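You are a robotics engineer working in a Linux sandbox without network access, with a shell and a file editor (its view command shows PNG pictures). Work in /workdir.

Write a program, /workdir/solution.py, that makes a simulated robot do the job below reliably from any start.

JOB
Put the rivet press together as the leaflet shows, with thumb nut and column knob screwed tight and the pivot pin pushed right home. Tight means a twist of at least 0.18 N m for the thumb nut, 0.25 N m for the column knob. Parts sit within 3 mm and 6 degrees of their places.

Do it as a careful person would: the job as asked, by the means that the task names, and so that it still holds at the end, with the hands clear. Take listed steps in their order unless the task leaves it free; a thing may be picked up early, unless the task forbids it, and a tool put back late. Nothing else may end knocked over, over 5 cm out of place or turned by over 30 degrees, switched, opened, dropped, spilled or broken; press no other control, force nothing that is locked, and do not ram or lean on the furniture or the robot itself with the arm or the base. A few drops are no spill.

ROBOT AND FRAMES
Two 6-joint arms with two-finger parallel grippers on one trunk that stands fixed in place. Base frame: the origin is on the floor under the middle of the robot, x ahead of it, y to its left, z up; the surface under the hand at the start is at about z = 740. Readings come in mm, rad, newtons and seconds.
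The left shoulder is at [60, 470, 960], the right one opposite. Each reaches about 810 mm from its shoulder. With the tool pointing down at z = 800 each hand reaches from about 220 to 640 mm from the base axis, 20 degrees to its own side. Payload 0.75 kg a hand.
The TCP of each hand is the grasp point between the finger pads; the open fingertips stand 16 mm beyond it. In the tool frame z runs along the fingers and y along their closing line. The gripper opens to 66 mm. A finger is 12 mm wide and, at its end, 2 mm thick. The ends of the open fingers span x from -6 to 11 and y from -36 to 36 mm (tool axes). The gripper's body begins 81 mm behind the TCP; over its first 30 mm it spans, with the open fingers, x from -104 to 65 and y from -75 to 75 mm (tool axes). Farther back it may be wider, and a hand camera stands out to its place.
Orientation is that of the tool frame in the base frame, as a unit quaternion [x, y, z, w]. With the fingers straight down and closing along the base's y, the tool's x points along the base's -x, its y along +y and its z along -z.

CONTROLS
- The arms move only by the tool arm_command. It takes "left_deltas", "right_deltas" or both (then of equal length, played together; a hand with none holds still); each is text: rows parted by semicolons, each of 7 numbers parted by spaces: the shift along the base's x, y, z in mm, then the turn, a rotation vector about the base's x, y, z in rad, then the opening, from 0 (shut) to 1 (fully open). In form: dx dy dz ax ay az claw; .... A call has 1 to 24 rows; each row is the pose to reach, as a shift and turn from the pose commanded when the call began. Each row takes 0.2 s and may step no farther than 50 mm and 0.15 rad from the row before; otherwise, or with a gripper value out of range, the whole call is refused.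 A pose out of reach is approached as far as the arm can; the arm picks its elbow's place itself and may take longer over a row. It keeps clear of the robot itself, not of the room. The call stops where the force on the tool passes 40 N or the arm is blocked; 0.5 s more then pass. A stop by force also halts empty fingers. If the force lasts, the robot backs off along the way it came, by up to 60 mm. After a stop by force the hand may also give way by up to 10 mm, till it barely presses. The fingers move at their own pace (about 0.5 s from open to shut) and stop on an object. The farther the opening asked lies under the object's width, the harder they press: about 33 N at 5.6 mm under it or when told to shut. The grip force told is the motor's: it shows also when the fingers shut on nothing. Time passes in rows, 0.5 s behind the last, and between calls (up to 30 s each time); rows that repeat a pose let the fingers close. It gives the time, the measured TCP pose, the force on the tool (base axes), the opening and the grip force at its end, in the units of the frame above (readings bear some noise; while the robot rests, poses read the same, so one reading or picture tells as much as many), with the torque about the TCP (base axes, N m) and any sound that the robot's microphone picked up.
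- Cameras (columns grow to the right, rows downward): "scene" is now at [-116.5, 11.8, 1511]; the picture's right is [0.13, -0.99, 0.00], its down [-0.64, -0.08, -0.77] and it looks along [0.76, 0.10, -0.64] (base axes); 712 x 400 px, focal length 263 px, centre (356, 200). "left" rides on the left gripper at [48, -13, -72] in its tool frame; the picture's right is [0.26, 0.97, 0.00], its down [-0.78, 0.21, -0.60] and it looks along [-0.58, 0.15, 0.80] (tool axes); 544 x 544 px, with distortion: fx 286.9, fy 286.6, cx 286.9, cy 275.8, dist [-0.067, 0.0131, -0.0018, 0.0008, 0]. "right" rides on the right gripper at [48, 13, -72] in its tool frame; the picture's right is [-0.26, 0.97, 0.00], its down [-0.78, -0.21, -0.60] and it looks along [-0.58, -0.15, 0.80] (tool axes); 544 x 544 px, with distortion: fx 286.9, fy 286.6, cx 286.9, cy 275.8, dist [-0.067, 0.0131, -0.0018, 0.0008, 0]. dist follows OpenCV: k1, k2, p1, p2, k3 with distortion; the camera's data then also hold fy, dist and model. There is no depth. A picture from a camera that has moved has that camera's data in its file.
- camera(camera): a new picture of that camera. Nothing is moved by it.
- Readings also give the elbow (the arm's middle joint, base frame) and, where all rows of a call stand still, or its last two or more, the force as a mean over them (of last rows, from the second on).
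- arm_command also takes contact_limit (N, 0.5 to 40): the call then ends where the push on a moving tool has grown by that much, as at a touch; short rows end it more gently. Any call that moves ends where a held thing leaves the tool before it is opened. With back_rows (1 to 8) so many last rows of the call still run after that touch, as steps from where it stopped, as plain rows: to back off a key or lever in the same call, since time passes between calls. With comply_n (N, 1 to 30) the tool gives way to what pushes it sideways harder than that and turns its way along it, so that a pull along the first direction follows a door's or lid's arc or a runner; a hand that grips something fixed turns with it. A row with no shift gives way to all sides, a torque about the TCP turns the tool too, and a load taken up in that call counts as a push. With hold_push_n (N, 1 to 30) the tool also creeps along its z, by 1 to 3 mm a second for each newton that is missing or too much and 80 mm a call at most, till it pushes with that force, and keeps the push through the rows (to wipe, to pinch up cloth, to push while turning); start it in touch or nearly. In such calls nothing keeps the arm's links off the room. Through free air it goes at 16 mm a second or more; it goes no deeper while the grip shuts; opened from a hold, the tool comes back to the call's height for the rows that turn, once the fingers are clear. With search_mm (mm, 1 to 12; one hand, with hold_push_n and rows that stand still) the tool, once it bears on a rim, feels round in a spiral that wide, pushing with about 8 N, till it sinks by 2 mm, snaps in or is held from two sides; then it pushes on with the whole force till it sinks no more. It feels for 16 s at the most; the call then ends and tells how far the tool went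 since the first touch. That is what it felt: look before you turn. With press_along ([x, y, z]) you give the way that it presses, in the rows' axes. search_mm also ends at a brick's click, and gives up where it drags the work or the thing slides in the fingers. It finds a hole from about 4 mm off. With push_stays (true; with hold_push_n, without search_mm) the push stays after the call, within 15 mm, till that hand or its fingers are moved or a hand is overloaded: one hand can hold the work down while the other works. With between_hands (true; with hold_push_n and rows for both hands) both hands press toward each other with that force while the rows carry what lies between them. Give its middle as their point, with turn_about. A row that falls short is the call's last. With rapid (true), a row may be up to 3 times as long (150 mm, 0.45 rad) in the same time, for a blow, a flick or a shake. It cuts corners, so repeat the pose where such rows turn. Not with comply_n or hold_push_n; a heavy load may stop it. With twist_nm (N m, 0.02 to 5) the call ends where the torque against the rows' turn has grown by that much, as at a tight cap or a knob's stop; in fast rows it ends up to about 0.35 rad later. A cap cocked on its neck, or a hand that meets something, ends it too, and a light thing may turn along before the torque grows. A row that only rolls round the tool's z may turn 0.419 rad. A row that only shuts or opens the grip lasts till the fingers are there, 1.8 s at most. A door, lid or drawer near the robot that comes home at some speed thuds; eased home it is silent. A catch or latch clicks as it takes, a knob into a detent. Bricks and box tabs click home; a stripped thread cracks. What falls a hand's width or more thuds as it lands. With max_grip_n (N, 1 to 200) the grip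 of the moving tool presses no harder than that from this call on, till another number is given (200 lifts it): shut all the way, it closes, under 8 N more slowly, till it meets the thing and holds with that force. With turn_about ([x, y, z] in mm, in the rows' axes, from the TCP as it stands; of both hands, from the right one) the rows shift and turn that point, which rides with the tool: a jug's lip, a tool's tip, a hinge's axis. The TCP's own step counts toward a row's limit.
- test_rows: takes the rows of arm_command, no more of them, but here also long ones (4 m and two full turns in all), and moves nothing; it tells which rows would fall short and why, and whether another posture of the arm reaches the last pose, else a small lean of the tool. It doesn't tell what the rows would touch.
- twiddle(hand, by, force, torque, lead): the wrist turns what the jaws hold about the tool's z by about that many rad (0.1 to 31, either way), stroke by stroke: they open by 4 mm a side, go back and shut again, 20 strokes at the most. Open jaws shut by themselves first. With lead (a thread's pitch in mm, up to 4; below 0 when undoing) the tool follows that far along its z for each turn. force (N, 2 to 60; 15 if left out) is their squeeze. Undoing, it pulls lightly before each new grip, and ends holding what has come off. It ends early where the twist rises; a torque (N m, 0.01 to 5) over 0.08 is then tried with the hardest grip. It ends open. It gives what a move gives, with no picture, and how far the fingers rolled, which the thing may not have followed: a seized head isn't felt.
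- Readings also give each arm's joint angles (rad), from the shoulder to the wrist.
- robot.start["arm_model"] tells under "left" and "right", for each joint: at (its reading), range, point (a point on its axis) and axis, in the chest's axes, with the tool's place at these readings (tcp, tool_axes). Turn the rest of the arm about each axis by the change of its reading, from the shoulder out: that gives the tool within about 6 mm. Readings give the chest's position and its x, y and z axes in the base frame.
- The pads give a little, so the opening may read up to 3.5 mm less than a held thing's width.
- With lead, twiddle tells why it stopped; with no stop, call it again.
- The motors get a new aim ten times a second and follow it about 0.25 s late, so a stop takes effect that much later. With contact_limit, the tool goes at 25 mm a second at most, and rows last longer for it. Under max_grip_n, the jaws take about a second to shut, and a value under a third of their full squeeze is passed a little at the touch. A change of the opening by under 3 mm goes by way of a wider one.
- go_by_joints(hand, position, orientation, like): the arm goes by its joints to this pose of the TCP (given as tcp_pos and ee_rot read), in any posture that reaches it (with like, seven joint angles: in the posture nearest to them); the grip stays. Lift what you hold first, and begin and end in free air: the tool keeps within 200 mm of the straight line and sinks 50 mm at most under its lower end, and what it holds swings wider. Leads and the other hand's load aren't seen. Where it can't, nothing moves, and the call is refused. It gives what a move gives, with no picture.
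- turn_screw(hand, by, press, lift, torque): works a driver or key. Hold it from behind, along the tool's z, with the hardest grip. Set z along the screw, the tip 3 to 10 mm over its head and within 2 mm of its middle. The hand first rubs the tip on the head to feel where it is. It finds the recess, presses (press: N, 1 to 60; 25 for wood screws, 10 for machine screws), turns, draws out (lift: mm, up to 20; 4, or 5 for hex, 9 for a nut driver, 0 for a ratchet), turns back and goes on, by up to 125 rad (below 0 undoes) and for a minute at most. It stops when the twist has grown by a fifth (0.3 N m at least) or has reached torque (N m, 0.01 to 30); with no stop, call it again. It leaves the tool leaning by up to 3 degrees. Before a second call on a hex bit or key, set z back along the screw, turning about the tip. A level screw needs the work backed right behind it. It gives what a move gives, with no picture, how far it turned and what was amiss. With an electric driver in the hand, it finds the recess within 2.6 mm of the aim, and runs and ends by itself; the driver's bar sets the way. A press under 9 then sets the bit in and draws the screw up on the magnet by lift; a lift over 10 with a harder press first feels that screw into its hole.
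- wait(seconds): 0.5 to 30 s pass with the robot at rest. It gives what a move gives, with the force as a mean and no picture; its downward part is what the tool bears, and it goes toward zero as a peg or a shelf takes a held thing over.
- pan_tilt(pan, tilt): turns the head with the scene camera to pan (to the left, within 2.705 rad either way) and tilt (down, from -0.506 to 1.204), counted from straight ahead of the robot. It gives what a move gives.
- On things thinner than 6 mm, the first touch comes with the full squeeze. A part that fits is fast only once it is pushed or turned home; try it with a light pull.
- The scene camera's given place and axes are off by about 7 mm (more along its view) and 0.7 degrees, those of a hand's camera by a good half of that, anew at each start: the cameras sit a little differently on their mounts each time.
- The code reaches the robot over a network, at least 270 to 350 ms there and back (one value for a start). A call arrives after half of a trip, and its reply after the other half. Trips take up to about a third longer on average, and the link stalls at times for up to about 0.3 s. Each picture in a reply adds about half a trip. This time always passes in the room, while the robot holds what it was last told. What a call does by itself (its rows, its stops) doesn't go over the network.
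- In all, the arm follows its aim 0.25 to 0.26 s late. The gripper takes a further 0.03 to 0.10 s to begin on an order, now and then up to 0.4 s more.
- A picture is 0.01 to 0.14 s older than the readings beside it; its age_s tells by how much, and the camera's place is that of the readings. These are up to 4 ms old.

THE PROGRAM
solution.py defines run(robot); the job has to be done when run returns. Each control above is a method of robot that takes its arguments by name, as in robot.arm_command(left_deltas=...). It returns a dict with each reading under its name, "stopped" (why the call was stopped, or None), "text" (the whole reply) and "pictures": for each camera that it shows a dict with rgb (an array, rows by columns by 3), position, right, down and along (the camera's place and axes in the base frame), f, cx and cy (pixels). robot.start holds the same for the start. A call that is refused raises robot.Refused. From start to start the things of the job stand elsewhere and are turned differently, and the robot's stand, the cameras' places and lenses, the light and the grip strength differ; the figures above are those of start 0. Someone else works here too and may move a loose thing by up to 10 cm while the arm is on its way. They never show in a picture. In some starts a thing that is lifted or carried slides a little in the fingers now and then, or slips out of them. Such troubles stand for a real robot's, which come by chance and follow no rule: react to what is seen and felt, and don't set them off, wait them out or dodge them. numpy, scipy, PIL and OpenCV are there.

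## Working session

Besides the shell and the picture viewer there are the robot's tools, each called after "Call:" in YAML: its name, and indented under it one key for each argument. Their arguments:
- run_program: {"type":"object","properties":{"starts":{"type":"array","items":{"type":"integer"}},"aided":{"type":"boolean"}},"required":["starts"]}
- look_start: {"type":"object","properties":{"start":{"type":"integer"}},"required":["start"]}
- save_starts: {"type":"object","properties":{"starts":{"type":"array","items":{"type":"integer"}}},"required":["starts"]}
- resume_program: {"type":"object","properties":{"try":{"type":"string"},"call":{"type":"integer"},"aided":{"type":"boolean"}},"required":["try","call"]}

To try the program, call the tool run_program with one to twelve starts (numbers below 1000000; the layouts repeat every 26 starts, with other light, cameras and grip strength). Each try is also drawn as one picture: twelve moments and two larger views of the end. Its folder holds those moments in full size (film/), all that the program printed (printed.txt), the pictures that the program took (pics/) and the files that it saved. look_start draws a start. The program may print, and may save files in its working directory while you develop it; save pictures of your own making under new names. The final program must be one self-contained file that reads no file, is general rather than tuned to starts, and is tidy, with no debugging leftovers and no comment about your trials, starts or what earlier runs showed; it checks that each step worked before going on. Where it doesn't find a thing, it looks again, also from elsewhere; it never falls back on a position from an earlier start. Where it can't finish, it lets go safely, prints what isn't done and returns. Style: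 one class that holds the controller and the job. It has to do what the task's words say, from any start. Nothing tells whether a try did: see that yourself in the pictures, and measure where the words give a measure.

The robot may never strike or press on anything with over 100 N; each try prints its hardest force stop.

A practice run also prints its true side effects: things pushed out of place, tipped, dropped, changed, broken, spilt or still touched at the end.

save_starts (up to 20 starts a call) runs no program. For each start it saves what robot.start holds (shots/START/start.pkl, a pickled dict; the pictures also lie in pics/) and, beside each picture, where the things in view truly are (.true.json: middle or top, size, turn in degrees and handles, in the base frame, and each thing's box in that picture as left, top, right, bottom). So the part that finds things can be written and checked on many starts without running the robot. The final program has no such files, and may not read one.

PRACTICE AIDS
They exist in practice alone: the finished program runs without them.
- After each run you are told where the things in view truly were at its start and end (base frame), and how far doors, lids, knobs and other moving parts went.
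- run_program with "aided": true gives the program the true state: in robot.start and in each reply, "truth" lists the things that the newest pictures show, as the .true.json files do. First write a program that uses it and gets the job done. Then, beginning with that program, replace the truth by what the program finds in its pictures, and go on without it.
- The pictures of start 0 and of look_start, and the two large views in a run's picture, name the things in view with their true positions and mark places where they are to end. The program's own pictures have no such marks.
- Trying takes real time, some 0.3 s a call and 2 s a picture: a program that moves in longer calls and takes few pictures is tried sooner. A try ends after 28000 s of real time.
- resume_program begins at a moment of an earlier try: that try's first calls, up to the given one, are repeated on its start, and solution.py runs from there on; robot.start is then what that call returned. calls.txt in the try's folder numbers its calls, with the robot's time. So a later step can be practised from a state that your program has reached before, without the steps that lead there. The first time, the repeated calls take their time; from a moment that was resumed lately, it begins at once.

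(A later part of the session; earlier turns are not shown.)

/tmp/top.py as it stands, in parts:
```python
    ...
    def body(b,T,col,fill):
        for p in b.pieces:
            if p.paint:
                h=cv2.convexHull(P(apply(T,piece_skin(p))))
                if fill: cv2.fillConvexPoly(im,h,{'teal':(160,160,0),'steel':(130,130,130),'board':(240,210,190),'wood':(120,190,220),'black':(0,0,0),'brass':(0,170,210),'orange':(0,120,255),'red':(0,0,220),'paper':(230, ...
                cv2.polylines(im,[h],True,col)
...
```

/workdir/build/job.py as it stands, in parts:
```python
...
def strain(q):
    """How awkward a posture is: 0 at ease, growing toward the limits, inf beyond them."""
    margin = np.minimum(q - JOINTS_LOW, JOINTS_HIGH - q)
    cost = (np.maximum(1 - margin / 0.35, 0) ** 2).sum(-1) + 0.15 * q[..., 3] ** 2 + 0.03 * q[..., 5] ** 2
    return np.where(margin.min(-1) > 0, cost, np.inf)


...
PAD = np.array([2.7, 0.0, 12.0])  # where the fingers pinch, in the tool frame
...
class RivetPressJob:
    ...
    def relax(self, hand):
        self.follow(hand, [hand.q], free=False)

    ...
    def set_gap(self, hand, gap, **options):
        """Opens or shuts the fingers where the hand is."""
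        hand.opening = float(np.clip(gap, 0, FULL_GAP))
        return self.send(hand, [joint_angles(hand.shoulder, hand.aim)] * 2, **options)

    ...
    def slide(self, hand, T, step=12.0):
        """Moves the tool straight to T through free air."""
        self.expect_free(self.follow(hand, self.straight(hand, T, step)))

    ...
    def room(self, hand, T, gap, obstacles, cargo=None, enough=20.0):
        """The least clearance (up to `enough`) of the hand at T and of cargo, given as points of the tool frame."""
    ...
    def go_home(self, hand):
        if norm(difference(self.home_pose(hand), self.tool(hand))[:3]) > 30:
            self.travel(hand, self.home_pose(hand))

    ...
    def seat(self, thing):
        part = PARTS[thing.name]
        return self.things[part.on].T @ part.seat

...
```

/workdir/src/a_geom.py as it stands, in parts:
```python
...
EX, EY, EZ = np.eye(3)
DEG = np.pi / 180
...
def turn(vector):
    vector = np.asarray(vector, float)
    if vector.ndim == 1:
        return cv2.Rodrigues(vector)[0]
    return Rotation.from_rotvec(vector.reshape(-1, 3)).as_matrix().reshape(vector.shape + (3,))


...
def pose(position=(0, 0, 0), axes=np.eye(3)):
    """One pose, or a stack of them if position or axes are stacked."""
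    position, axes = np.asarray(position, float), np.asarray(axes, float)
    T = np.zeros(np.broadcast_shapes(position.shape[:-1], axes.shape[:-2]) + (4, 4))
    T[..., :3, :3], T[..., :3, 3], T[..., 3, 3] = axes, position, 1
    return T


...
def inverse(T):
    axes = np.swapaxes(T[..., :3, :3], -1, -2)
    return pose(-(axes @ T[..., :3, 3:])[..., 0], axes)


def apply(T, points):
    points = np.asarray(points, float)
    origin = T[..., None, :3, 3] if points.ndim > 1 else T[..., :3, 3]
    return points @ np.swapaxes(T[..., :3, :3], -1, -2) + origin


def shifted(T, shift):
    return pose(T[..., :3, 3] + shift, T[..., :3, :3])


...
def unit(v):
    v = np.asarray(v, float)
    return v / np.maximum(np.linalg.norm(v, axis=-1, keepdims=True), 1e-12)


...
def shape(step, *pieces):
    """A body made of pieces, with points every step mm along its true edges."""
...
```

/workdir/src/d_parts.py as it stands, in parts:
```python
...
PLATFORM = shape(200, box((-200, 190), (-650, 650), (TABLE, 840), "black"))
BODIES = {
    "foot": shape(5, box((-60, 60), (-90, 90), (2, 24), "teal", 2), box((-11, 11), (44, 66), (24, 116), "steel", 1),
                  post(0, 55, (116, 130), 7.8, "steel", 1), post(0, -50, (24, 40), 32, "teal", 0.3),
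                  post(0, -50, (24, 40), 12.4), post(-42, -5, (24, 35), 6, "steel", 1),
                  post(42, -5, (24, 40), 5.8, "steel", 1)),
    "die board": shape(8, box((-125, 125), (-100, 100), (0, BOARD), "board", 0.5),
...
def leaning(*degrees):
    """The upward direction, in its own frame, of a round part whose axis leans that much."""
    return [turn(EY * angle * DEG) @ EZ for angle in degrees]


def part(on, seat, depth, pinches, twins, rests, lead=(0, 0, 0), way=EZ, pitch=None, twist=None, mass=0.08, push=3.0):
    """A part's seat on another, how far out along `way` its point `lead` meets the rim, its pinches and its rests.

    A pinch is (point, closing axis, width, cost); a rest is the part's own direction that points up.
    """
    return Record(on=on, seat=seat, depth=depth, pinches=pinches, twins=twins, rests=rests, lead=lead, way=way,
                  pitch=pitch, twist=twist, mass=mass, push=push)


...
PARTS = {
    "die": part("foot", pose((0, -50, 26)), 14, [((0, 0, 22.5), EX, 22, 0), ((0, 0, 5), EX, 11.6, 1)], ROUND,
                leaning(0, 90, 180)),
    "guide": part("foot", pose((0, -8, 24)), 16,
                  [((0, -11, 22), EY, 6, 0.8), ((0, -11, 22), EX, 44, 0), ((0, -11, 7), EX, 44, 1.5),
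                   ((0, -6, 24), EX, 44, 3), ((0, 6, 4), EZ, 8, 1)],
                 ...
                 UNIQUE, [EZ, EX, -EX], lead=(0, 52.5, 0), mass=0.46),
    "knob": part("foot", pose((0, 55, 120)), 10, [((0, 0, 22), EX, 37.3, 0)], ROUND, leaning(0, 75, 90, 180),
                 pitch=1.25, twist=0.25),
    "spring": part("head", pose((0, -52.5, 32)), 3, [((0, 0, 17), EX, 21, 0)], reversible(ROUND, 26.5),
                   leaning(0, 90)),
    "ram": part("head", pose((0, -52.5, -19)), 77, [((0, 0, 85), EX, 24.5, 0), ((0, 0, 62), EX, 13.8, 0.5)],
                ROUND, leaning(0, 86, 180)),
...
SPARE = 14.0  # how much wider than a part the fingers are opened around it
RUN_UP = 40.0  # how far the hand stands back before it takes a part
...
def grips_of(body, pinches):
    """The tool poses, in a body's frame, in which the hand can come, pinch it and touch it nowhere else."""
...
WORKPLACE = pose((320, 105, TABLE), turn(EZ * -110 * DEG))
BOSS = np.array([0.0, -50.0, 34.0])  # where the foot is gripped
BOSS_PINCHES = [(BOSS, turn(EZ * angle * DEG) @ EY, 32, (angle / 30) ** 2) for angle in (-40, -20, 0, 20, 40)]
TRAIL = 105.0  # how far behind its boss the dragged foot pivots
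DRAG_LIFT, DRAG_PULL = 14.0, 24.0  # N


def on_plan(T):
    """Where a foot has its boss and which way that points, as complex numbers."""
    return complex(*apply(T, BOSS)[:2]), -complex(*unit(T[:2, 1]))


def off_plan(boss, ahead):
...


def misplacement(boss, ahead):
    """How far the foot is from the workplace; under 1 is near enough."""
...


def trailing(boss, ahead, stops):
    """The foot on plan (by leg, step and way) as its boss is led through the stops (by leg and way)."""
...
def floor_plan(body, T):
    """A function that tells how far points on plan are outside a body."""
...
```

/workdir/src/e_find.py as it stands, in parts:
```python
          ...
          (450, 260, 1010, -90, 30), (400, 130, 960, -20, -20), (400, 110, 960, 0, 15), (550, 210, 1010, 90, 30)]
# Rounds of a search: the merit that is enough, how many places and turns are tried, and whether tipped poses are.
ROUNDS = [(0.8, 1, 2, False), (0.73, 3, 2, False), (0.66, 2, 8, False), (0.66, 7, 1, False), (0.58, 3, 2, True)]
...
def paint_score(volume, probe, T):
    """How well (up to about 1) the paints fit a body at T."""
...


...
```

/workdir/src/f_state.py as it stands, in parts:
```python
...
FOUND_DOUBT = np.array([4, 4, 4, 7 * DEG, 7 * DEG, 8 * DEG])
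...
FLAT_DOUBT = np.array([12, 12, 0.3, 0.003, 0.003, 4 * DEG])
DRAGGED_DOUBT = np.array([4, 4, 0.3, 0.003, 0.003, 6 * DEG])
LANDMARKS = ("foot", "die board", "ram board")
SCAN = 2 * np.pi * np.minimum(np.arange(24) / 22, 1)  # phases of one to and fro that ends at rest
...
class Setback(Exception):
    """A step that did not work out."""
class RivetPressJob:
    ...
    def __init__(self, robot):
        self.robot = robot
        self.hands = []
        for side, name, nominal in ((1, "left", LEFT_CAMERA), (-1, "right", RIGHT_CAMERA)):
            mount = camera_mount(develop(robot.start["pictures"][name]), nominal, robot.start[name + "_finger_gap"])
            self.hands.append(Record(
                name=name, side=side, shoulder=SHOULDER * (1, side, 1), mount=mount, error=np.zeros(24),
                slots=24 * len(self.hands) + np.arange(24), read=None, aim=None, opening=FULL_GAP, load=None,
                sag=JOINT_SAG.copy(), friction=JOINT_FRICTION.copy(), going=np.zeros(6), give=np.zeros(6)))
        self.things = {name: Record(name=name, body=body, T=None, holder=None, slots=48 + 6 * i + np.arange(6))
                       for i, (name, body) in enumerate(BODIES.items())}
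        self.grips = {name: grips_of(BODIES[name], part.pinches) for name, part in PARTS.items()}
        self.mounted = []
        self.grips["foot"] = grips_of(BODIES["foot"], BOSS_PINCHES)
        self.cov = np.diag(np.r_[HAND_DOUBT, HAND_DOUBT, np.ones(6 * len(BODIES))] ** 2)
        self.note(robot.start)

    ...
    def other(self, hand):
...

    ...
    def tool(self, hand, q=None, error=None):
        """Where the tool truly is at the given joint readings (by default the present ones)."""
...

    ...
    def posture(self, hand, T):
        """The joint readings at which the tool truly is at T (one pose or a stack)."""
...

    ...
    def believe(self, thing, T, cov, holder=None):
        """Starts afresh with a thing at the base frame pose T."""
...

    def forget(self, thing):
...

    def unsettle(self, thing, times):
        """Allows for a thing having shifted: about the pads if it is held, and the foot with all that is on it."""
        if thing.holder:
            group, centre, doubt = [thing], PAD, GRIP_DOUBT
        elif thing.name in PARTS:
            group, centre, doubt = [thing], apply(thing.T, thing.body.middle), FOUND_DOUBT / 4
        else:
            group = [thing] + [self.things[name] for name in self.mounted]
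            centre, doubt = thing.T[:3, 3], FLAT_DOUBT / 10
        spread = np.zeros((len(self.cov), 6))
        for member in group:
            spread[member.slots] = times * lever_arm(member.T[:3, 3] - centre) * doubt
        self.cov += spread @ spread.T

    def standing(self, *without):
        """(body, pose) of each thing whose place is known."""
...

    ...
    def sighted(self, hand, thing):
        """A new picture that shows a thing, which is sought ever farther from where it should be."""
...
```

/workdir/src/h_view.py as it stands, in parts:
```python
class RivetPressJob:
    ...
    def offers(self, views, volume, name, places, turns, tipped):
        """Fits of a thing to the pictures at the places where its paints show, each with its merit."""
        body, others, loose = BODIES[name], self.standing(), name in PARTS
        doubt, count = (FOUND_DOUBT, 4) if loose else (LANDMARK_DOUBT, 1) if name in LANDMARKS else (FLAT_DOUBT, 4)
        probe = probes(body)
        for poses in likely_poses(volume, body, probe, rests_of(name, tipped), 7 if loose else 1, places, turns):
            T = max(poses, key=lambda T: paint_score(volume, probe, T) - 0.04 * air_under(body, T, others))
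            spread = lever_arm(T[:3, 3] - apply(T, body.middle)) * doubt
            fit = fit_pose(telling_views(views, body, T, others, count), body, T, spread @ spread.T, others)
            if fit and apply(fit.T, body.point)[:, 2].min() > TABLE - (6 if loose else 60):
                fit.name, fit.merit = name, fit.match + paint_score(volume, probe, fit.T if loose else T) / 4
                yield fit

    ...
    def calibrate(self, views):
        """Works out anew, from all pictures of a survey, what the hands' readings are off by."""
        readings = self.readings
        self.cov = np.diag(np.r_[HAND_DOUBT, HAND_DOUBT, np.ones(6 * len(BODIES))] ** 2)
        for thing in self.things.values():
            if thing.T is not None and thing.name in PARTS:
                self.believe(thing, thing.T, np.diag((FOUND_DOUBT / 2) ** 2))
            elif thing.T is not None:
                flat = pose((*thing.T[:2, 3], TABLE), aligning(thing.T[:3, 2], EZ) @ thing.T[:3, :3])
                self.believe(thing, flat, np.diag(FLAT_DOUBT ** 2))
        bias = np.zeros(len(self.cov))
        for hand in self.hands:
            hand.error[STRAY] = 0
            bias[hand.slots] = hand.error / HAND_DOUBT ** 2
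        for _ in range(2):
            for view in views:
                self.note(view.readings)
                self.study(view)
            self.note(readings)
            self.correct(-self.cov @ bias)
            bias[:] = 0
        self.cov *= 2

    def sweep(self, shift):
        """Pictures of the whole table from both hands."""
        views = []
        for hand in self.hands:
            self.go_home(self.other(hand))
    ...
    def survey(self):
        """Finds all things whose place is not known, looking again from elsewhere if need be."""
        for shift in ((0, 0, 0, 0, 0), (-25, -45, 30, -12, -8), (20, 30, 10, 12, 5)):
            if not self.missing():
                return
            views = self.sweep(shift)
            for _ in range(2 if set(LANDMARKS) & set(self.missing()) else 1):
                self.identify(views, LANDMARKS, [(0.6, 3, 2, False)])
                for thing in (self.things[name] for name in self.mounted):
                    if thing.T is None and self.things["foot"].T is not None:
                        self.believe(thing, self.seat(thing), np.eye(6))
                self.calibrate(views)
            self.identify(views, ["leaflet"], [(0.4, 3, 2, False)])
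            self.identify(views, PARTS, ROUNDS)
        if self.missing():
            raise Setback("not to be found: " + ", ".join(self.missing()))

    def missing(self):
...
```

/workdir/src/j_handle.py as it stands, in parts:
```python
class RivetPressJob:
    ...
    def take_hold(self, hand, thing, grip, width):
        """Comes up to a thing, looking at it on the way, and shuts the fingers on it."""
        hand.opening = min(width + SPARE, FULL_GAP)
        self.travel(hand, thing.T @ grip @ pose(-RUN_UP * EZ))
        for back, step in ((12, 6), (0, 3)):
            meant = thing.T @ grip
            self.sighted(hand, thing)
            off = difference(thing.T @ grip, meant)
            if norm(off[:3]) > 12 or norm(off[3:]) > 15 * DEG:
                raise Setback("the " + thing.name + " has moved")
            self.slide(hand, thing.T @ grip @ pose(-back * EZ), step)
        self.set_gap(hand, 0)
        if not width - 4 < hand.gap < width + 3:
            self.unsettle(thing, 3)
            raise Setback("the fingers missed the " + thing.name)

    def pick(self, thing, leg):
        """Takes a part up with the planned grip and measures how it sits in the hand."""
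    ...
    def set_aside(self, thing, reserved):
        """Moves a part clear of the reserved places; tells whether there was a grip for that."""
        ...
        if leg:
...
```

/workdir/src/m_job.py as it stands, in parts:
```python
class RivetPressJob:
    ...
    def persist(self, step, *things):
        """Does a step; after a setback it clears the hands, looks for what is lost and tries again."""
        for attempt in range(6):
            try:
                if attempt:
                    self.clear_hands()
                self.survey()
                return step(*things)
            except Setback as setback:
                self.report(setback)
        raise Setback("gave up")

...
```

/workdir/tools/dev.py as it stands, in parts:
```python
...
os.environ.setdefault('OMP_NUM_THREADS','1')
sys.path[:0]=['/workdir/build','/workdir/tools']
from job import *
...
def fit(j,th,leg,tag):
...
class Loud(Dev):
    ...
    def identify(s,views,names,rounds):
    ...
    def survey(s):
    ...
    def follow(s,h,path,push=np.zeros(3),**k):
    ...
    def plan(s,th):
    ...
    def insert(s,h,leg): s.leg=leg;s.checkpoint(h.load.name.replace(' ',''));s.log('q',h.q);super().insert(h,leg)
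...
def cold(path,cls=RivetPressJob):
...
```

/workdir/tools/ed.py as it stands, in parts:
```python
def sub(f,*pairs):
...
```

```bash
cd /workdir; cat > src/l_drag.py <<'E'
class RivetPressJob:
    # ------------------------------------------------------------ bringing the foot within reach

    def drag_forces(self, along):
        """The lift (N) that the grip can bear, and the pull that then moves the foot at this cosine to its axis."""
        lift = 0.36 * self.squeeze
        return lift, (FOOT_DRAG - lift) * (0.7 + 0.3 * np.abs(along))

    def drag_toil(self, bosses, aheads):
        """What each leg of each way costs either hand, for its length, the load on the waist and the reach."""
        way = bosses[:, -1:] - bosses[:, :1] + 1e-6
        along = np.cos(np.angle(aheads / way))
        toil = []
        for hand in self.hands:
            arm = bosses - complex(*hand.shoulder[:2])
            waist = self.drag_forces(along)[1] * np.abs((arm / way * np.abs(way)).imag) / 1000
            stretch = (np.abs(arm) - 580).clip(0) / 60
            rate = 1 + (waist - 8.5).clip(0) ** 2 / 2 + stretch ** 2 + stretch ** 4 + along.clip(max=0) ** 2
            toil.append((rate * np.abs(way) / 100 + np.minimum(np.abs(way) / 50, 0.3)).mean(1))
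        return np.array(toil)

    def drag_way(self, hint):
        """Legs (hand, poses) that bring the foot to the workplace, and the parts that are in their way.

        The stops of the boss are bred from straight ways and from `hint`, the legs that were planned before.
        """
        foot, random = self.things["foot"], np.random.default_rng(0)
        start, goal = on_plan(foot.T), on_plan(WORKPLACE)[0]
        corners = np.array([40 + 60j, 40 - 60j, -140 - 60j, -140 + 60j, 40 + 60j])
        rim = np.interp(np.arange(24) / 6, range(5), corners)
        plans = {t.name: floor_plan(t.body, t.T) for t in self.things.values() if t.T is not None and t is not foot}
        plans["platform"] = floor_plan(PLATFORM, pose())
        first = {name: plan(start[0] + start[1] * rim).min() for name, plan in plans.items()}
        stops = [np.linspace(start[0], goal, 5)[1:], np.full(4, goal)]
        stops = np.array(stops + [[on_plan(leg[-1])[0] for _, leg in hint]] * bool(hint)).T
        for spread in 130 * 0.68 ** np.arange(11):
            noise = random.normal(size=(4, 2500, 2)) @ (1, 1j) * np.minimum([[200], [200], [200], [20]], spread)
            stops = np.hstack([stops, stops[:, random.integers(stops.shape[1], size=2500)] + noise])
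            bosses, aheads = trailing(*start, stops)
            toil = self.drag_toil(bosses, aheads)
            cost = toil.min(0).sum(0) + 7 * misplacement(bosses[-1, -1], aheads[-1, -1]) ** 1.5
            outline = (bosses[:, 1:, :, None] + aheads[:, 1:, :, None] * rim).astype(np.complex64)
            blocked = {}
            for name in (name for name in plans if first[name] < 330):
                lack = (min(16, first[name] - 2) - plans[name](outline).min(3)).clip(0)
                if name in PARTS:
                    blocked[name] = (lack.max((0, 1)) > 4) | (first[name] < 1)
                    cost += (3 + 5 * PARTS[name].mass) * (lack.max((0, 1)) / 4).clip(max=1)
                else:
                    cost += lack.max((0, 1)) / 2 + lack.sum((0, 1)) / 10
            order = np.argsort(cost)[:int(spread) // 2 + 5]
            stops, best = stops[:, order], order[0]
        legs = [(self.hands[k], off_plan(boss, ahead))
                for k, boss, ahead in zip(toil[..., best].argmin(0), bosses[..., best], aheads[..., best])]
        self.debug = cost[best], toil[..., best].min(0)
        return legs, [self.things[name] for name in blocked if blocked[name][best]]

    def next_pull(self, legs):
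        """The hand, its grip on the boss and the foot's poses for as much of the way as one grip is good for.

        The jaws close along the pull, since the round boss would slip out of them sideways.
        """
        grips, foot = self.grips["foot"], self.things["foot"]
        boss, ahead = on_plan(foot.T)
        hand, leg = next((leg for leg in legs if abs(on_plan(leg[1][-1])[0] - boss) > 18), legs[-1])
        way = on_plan(leg[-1])[0] - boss
        way /= np.ceil(abs(way) * (1 + 0.5 * abs(np.sin(np.angle(way / ahead)))) / LONGEST_PULL)
        poses = off_plan(*(steps[0, :, 0] for steps in trailing(boss, ahead, np.array([[boss + way]]))))
        tools = poses @ grips.T[:, None]
        tools = np.concatenate([tools[:, :1] @ pose(-RUN_UP * EZ), tools], 1)
        across = np.abs(tools[:, 1:, :2, 1] @ (way.imag, -way.real)).max(1) / abs(way)
        obstacles = Record(bodies=self.standing(foot) + [(PLATFORM, pose())], arms=[])
        costs = np.array([strain(self.posture(option, tools)).max(1) + 3 * (option is not hand)
                          for option in self.hands]) + 8 * across ** 2 + tools[:, 1, 2, 2]
        for k, i in zip(*np.unravel_index(np.argsort(costs, axis=None), costs.shape)):
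            if np.isfinite(costs[k, i]) and all(self.room(self.hands[k], T, 32 + SPARE, obstacles, enough=6) > 4
                                                for T in tools[i, [0, 1, 6, -1]]):
                return self.hands[k], grips.T[i], poses
        raise Setback("the foot cannot be gripped")

    def drag(self, hand, grip, poses):
        """Takes some of the foot's weight off its front and slides it through the poses."""
        foot, way = self.things["foot"], apply(poses[-1], BOSS) - apply(poses[0], BOSS)
        self.go_home(self.other(hand))
        self.take_hold(hand, foot, grip, 32)
        poses = foot.T @ inverse(poses[0]) @ poses
        path = self.posture(hand, poses @ inverse(foot.T) @ self.tool(hand))
        lift, pull = self.drag_forces(poses[5, :3, 1] @ unit(way))
        self.follow(hand, [*path, path[-1]], lift * EZ + pull * unit(way), free=False)
        self.relax(hand)
        reached = apply(self.tool(hand), PAD) - (hand.gap < 28) * pull * unit(way)
        self.set_gap(hand, 32 + SPARE)
        self.believe(foot, poses[cdist(apply(poses, BOSS), [reached]).argmin()], np.diag(DRAGGED_DOUBT ** 2))
        self.slide(hand, shifted(self.tool(hand) @ pose(-RUN_UP * EZ), 10 * EZ), 8)
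        self.sighted(hand, foot)

    def bring_foot(self):
        """Drags the foot to the workplace, after putting aside the parts that are in its way."""
        legs = []
        for _ in range(24):
            if misplacement(*on_plan(self.things["foot"].T)) < 1:
                return
            legs, crowd = self.drag_way(legs)
            swept = [(BODIES["foot"], T) for _, leg in legs for T in leg[::2]]
            leaning_on_it = [thing for thing in crowd if not self.set_aside(thing, swept)]
            self.drag(*self.next_pull(legs))
            if leaning_on_it or misplacement(*on_plan(self.things["foot"].T)) < 1:
                self.survey()
        raise Setback("the foot does not come to the workplace")
E
python3 - <<'E'
import sys;sys.path.insert(0,'/workdir/tools')
from ed import *
sub('src/d_parts.py','''BOSS = np.array([0.0, -50.0, 34.0])  # where the foot is gripped
BOSS_PINCHES = [(BOSS, turn(EZ * angle * DEG) @ EY, 32, (angle / 30) ** 2) for angle in (-40, -20, 0, 20, 40)]
TRAIL = 105.0  # how far behind its boss the dragged foot pivots
DRAG_LIFT, DRAG_PULL = 14.0, 24.0  # N
''','''BOSS = np.array([0.0, -50.0, 33.5])  # where the foot is gripped
BOSS_PINCHES = [(BOSS, turn(EZ * angle * DEG) @ EY, 32, 0) for angle in range(0, 180, 15)]
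TRAIL = 160.0  # how far behind its boss the dragged foot pivots
FOOT_DRAG = 37.0  # N, with all its weight on the table
LONGEST_PULL = 110.0  # the boss creeps out of the fingers, so they take a new grip after that
''',
'''def part(on, seat, depth, pinches, twins, rests, lead=(0, 0, 0), way=EZ, pitch=None, twist=None, mass=0.08, push=3.0):
    """A part's seat on another, how far out along `way` its point `lead` meets the rim, its pinches and its rests.

    A pinch is (point, closing axis, width, cost); a rest is the part's own direction that points up.
    """''','''def part(on, seat, depth, pinches, twins, rests, lead=(0, 0, 0), way=EZ, pitch=None, twist=None, mass=0.08, push=3.0,
         slack=0.0):
    """A part's seat on another, how far out along `way` its point `lead` meets the rim, its pinches and its rests.

    A pinch is (point, closing axis, width, cost); a rest is the part's own direction that points up. `slack` is
    how far the pictures may mistake its height.
    """''','mass=mass, push=push)','mass=mass, push=push, slack=slack)',
'''                   leaning(0, 90)),
    "ram"''','''                   leaning(0, 90), slack=2.5),
    "ram"''','pose((0, 55, 120)), 10,','pose((0, 55, 121)), 10,')
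sub('src/f_state.py','''DRAGGED_DOUBT = np.array([4, 4, 0.3, 0.003, 0.003, 6 * DEG])
''','''DRAGGED_DOUBT = np.array([6, 6, 0.3, 0.003, 0.003, 3 * DEG])
SHOVED_DOUBT = np.array([1.2, 1.2, 0.4, 0.4 * DEG, 0.4 * DEG, 2 * DEG])
''','''            group, centre, doubt = [thing], apply(thing.T, thing.body.middle), FOUND_DOUBT / 4
''','''            group, centre = [thing], apply(thing.T, thing.body.middle)
            doubt = FOUND_DOUBT / 4 if thing.name in self.mounted else SHOVED_DOUBT
''','''        self.mounted = []
        self.grips["foot"] = grips_of(BODIES["foot"], BOSS_PINCHES)
''','''        self.grips["foot"] = grips_of(BODIES["foot"], BOSS_PINCHES)
        self.mounted, self.squeeze, self.sweeps = [], 25.0, cycle(SWEEPS)
''')
sub('src/e_find.py','''# Rounds of a search''','''SWEEPS = [(0, 0, 0, 0, 0), (-25, -45, 30, -12, -8), (20, 30, 10, 12, 5)]  # each sweep shifts them in its own way
# Rounds of a search''')
sub('src/h_view.py','''                fit.name, fit.merit = name, fit.match + paint_score(volume, probe, fit.T if loose else T) / 4
''','''                paint = paint_score(volume, probe, fit.T if loose else T)
                fit.name, fit.merit = name, fit.match * min(fit.share / 0.6, 1) + paint / 4
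''','''        """Works out anew, from all pictures of a survey, what the hands' readings are off by."""''',
'''        """Works out anew, from all pictures of a survey, what the hands' readings are off by.

        Loose things that the pictures do not bear out are forgotten.
        """''','''        self.cov *= 2
''','''        self.cov *= 2
        for name in set(self.things) - {"leaflet", *self.mounted}:
            shown = [name in view.seen for view in views if view.fits.get(name) and view.fits[name].share > 0.5]
            if sum(shown) <= 0.4 * len(shown) and (shown or name in PARTS):
                self.forget(self.things[name])
''','''        """Finds all things whose place is not known, looking again from elsewhere if need be."""
        for shift in ((0, 0, 0, 0, 0), (-25, -45, 30, -12, -8), (20, 30, 10, 12, 5)):
            if not self.missing():
                return
            views = self.sweep(shift)
            for _ in range(2 if set(LANDMARKS) & set(self.missing()) else 1):
                self.identify(views, LANDMARKS, [(0.6, 3, 2, False)])
                for thing in (self.things[name] for name in self.mounted):
                    if thing.T is None and self.things["foot"].T is not None:
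                        self.believe(thing, self.seat(thing), np.eye(6))
                self.calibrate(views)
            self.identify(views, ["leaflet"], [(0.4, 3, 2, False)])
            self.identify(views, PARTS, ROUNDS)
        if self.missing():
            raise Setback("not to be found: " + ", ".join(self.missing()))
''','''        """Checks where all things are and finds those that are not there, looking again from elsewhere if need be."""
        for shift in islice(self.sweeps, 3):
            views = self.sweep(shift)
            for _ in range(2):
                lost = set(LANDMARKS) & set(self.missing())
                self.identify(views, LANDMARKS, [(0.6, 3, 2, False)])
                for thing in (self.things[name] for name in self.mounted):
                    if thing.T is None and self.things["foot"].T is not None:
                        self.believe(thing, self.seat(thing), np.eye(6))
                self.calibrate(views)
                if not lost and not set(LANDMARKS) & set(self.missing()):
                    break
            self.identify(views, ["leaflet"], [(0.4, 3, 2, False)])
            self.identify(views, PARTS, ROUNDS)
            if not self.missing():
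                return
        raise Setback("not to be found: " + ", ".join(self.missing()))
''')
sub('src/j_handle.py','''            raise Setback("the fingers missed the " + thing.name)
''','''            raise Setback("the fingers missed the " + thing.name)
        self.squeeze = self.readings[hand.name + "_grasp_force"]
''')
sub('src/m_job.py','''                self.survey()
''','''                if self.missing():
                    self.survey()
''')
E
grep -n "itertools" src/a_geom.py; sed -n '1,21p' src/a_geom.py; sed -n '44,56p' src/a_geom.py; python3 - <<'E'
import sys;sys.path[:0]=['/workdir/tools']
from dev import *
for p in ('044_start33/cp_head_done.pkl','044_start36/cp_knob_done.pkl','044_start51/cp_knob_done.pkl','044_start29/cp_guide_done.pkl','044_start26/cp_guide_done.pkl'):
    j=cold(p);print([h.error[6:9] for h in j.hands])
E
```

```text
7:from itertools import islice, takewhile
"""Assembles the rivet press with two soft arms, guided by the hand cameras.

Lengths are in mm and angles in rad. A pose is a 4 x 4 matrix in the base frame.
"""
import heapq
from contextlib import suppress
from itertools import islice, takewhile
from types import SimpleNamespace as Record

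import cv2
import numpy as np
from scipy.spatial import ConvexHull
from scipy.spatial.distance import cdist
from scipy.spatial.transform import Rotation

EX, EY, EZ = np.eye(3)
DEG = np.pi / 180


# ---------------------------------------------------------------- poses



def inverse(T):
    axes = np.swapaxes(T[..., :3, :3], -1, -2)
    return pose(-(axes @ T[..., :3, 3:])[..., 0], axes)


def apply(T, points):
    points = np.asarray(points, float)
    origin = T[..., None, :3, 3] if points.ndim > 1 else T[..., :3, 3]
    return points @ np.swapaxes(T[..., :3, :3], -1, -2) + origin


[array([ 0.7, -0. , -0.9]), array([ 0.6, -0.1, -1.1])]
[array([ 0.7,  0.2, -0.6]), array([-0.9, -3. ,  6.4])]
[array([ 0.8, -0.2, -1.6]), array([-1.7, -1.7,  4.9])]
[array([ 0.9,  0.3, -0.7]), array([ 1.6,  0.4, -2.6])]
[array([-0.6,  0.9,  2.3]), array([ 1.2,  0.5, -1.3])]
```

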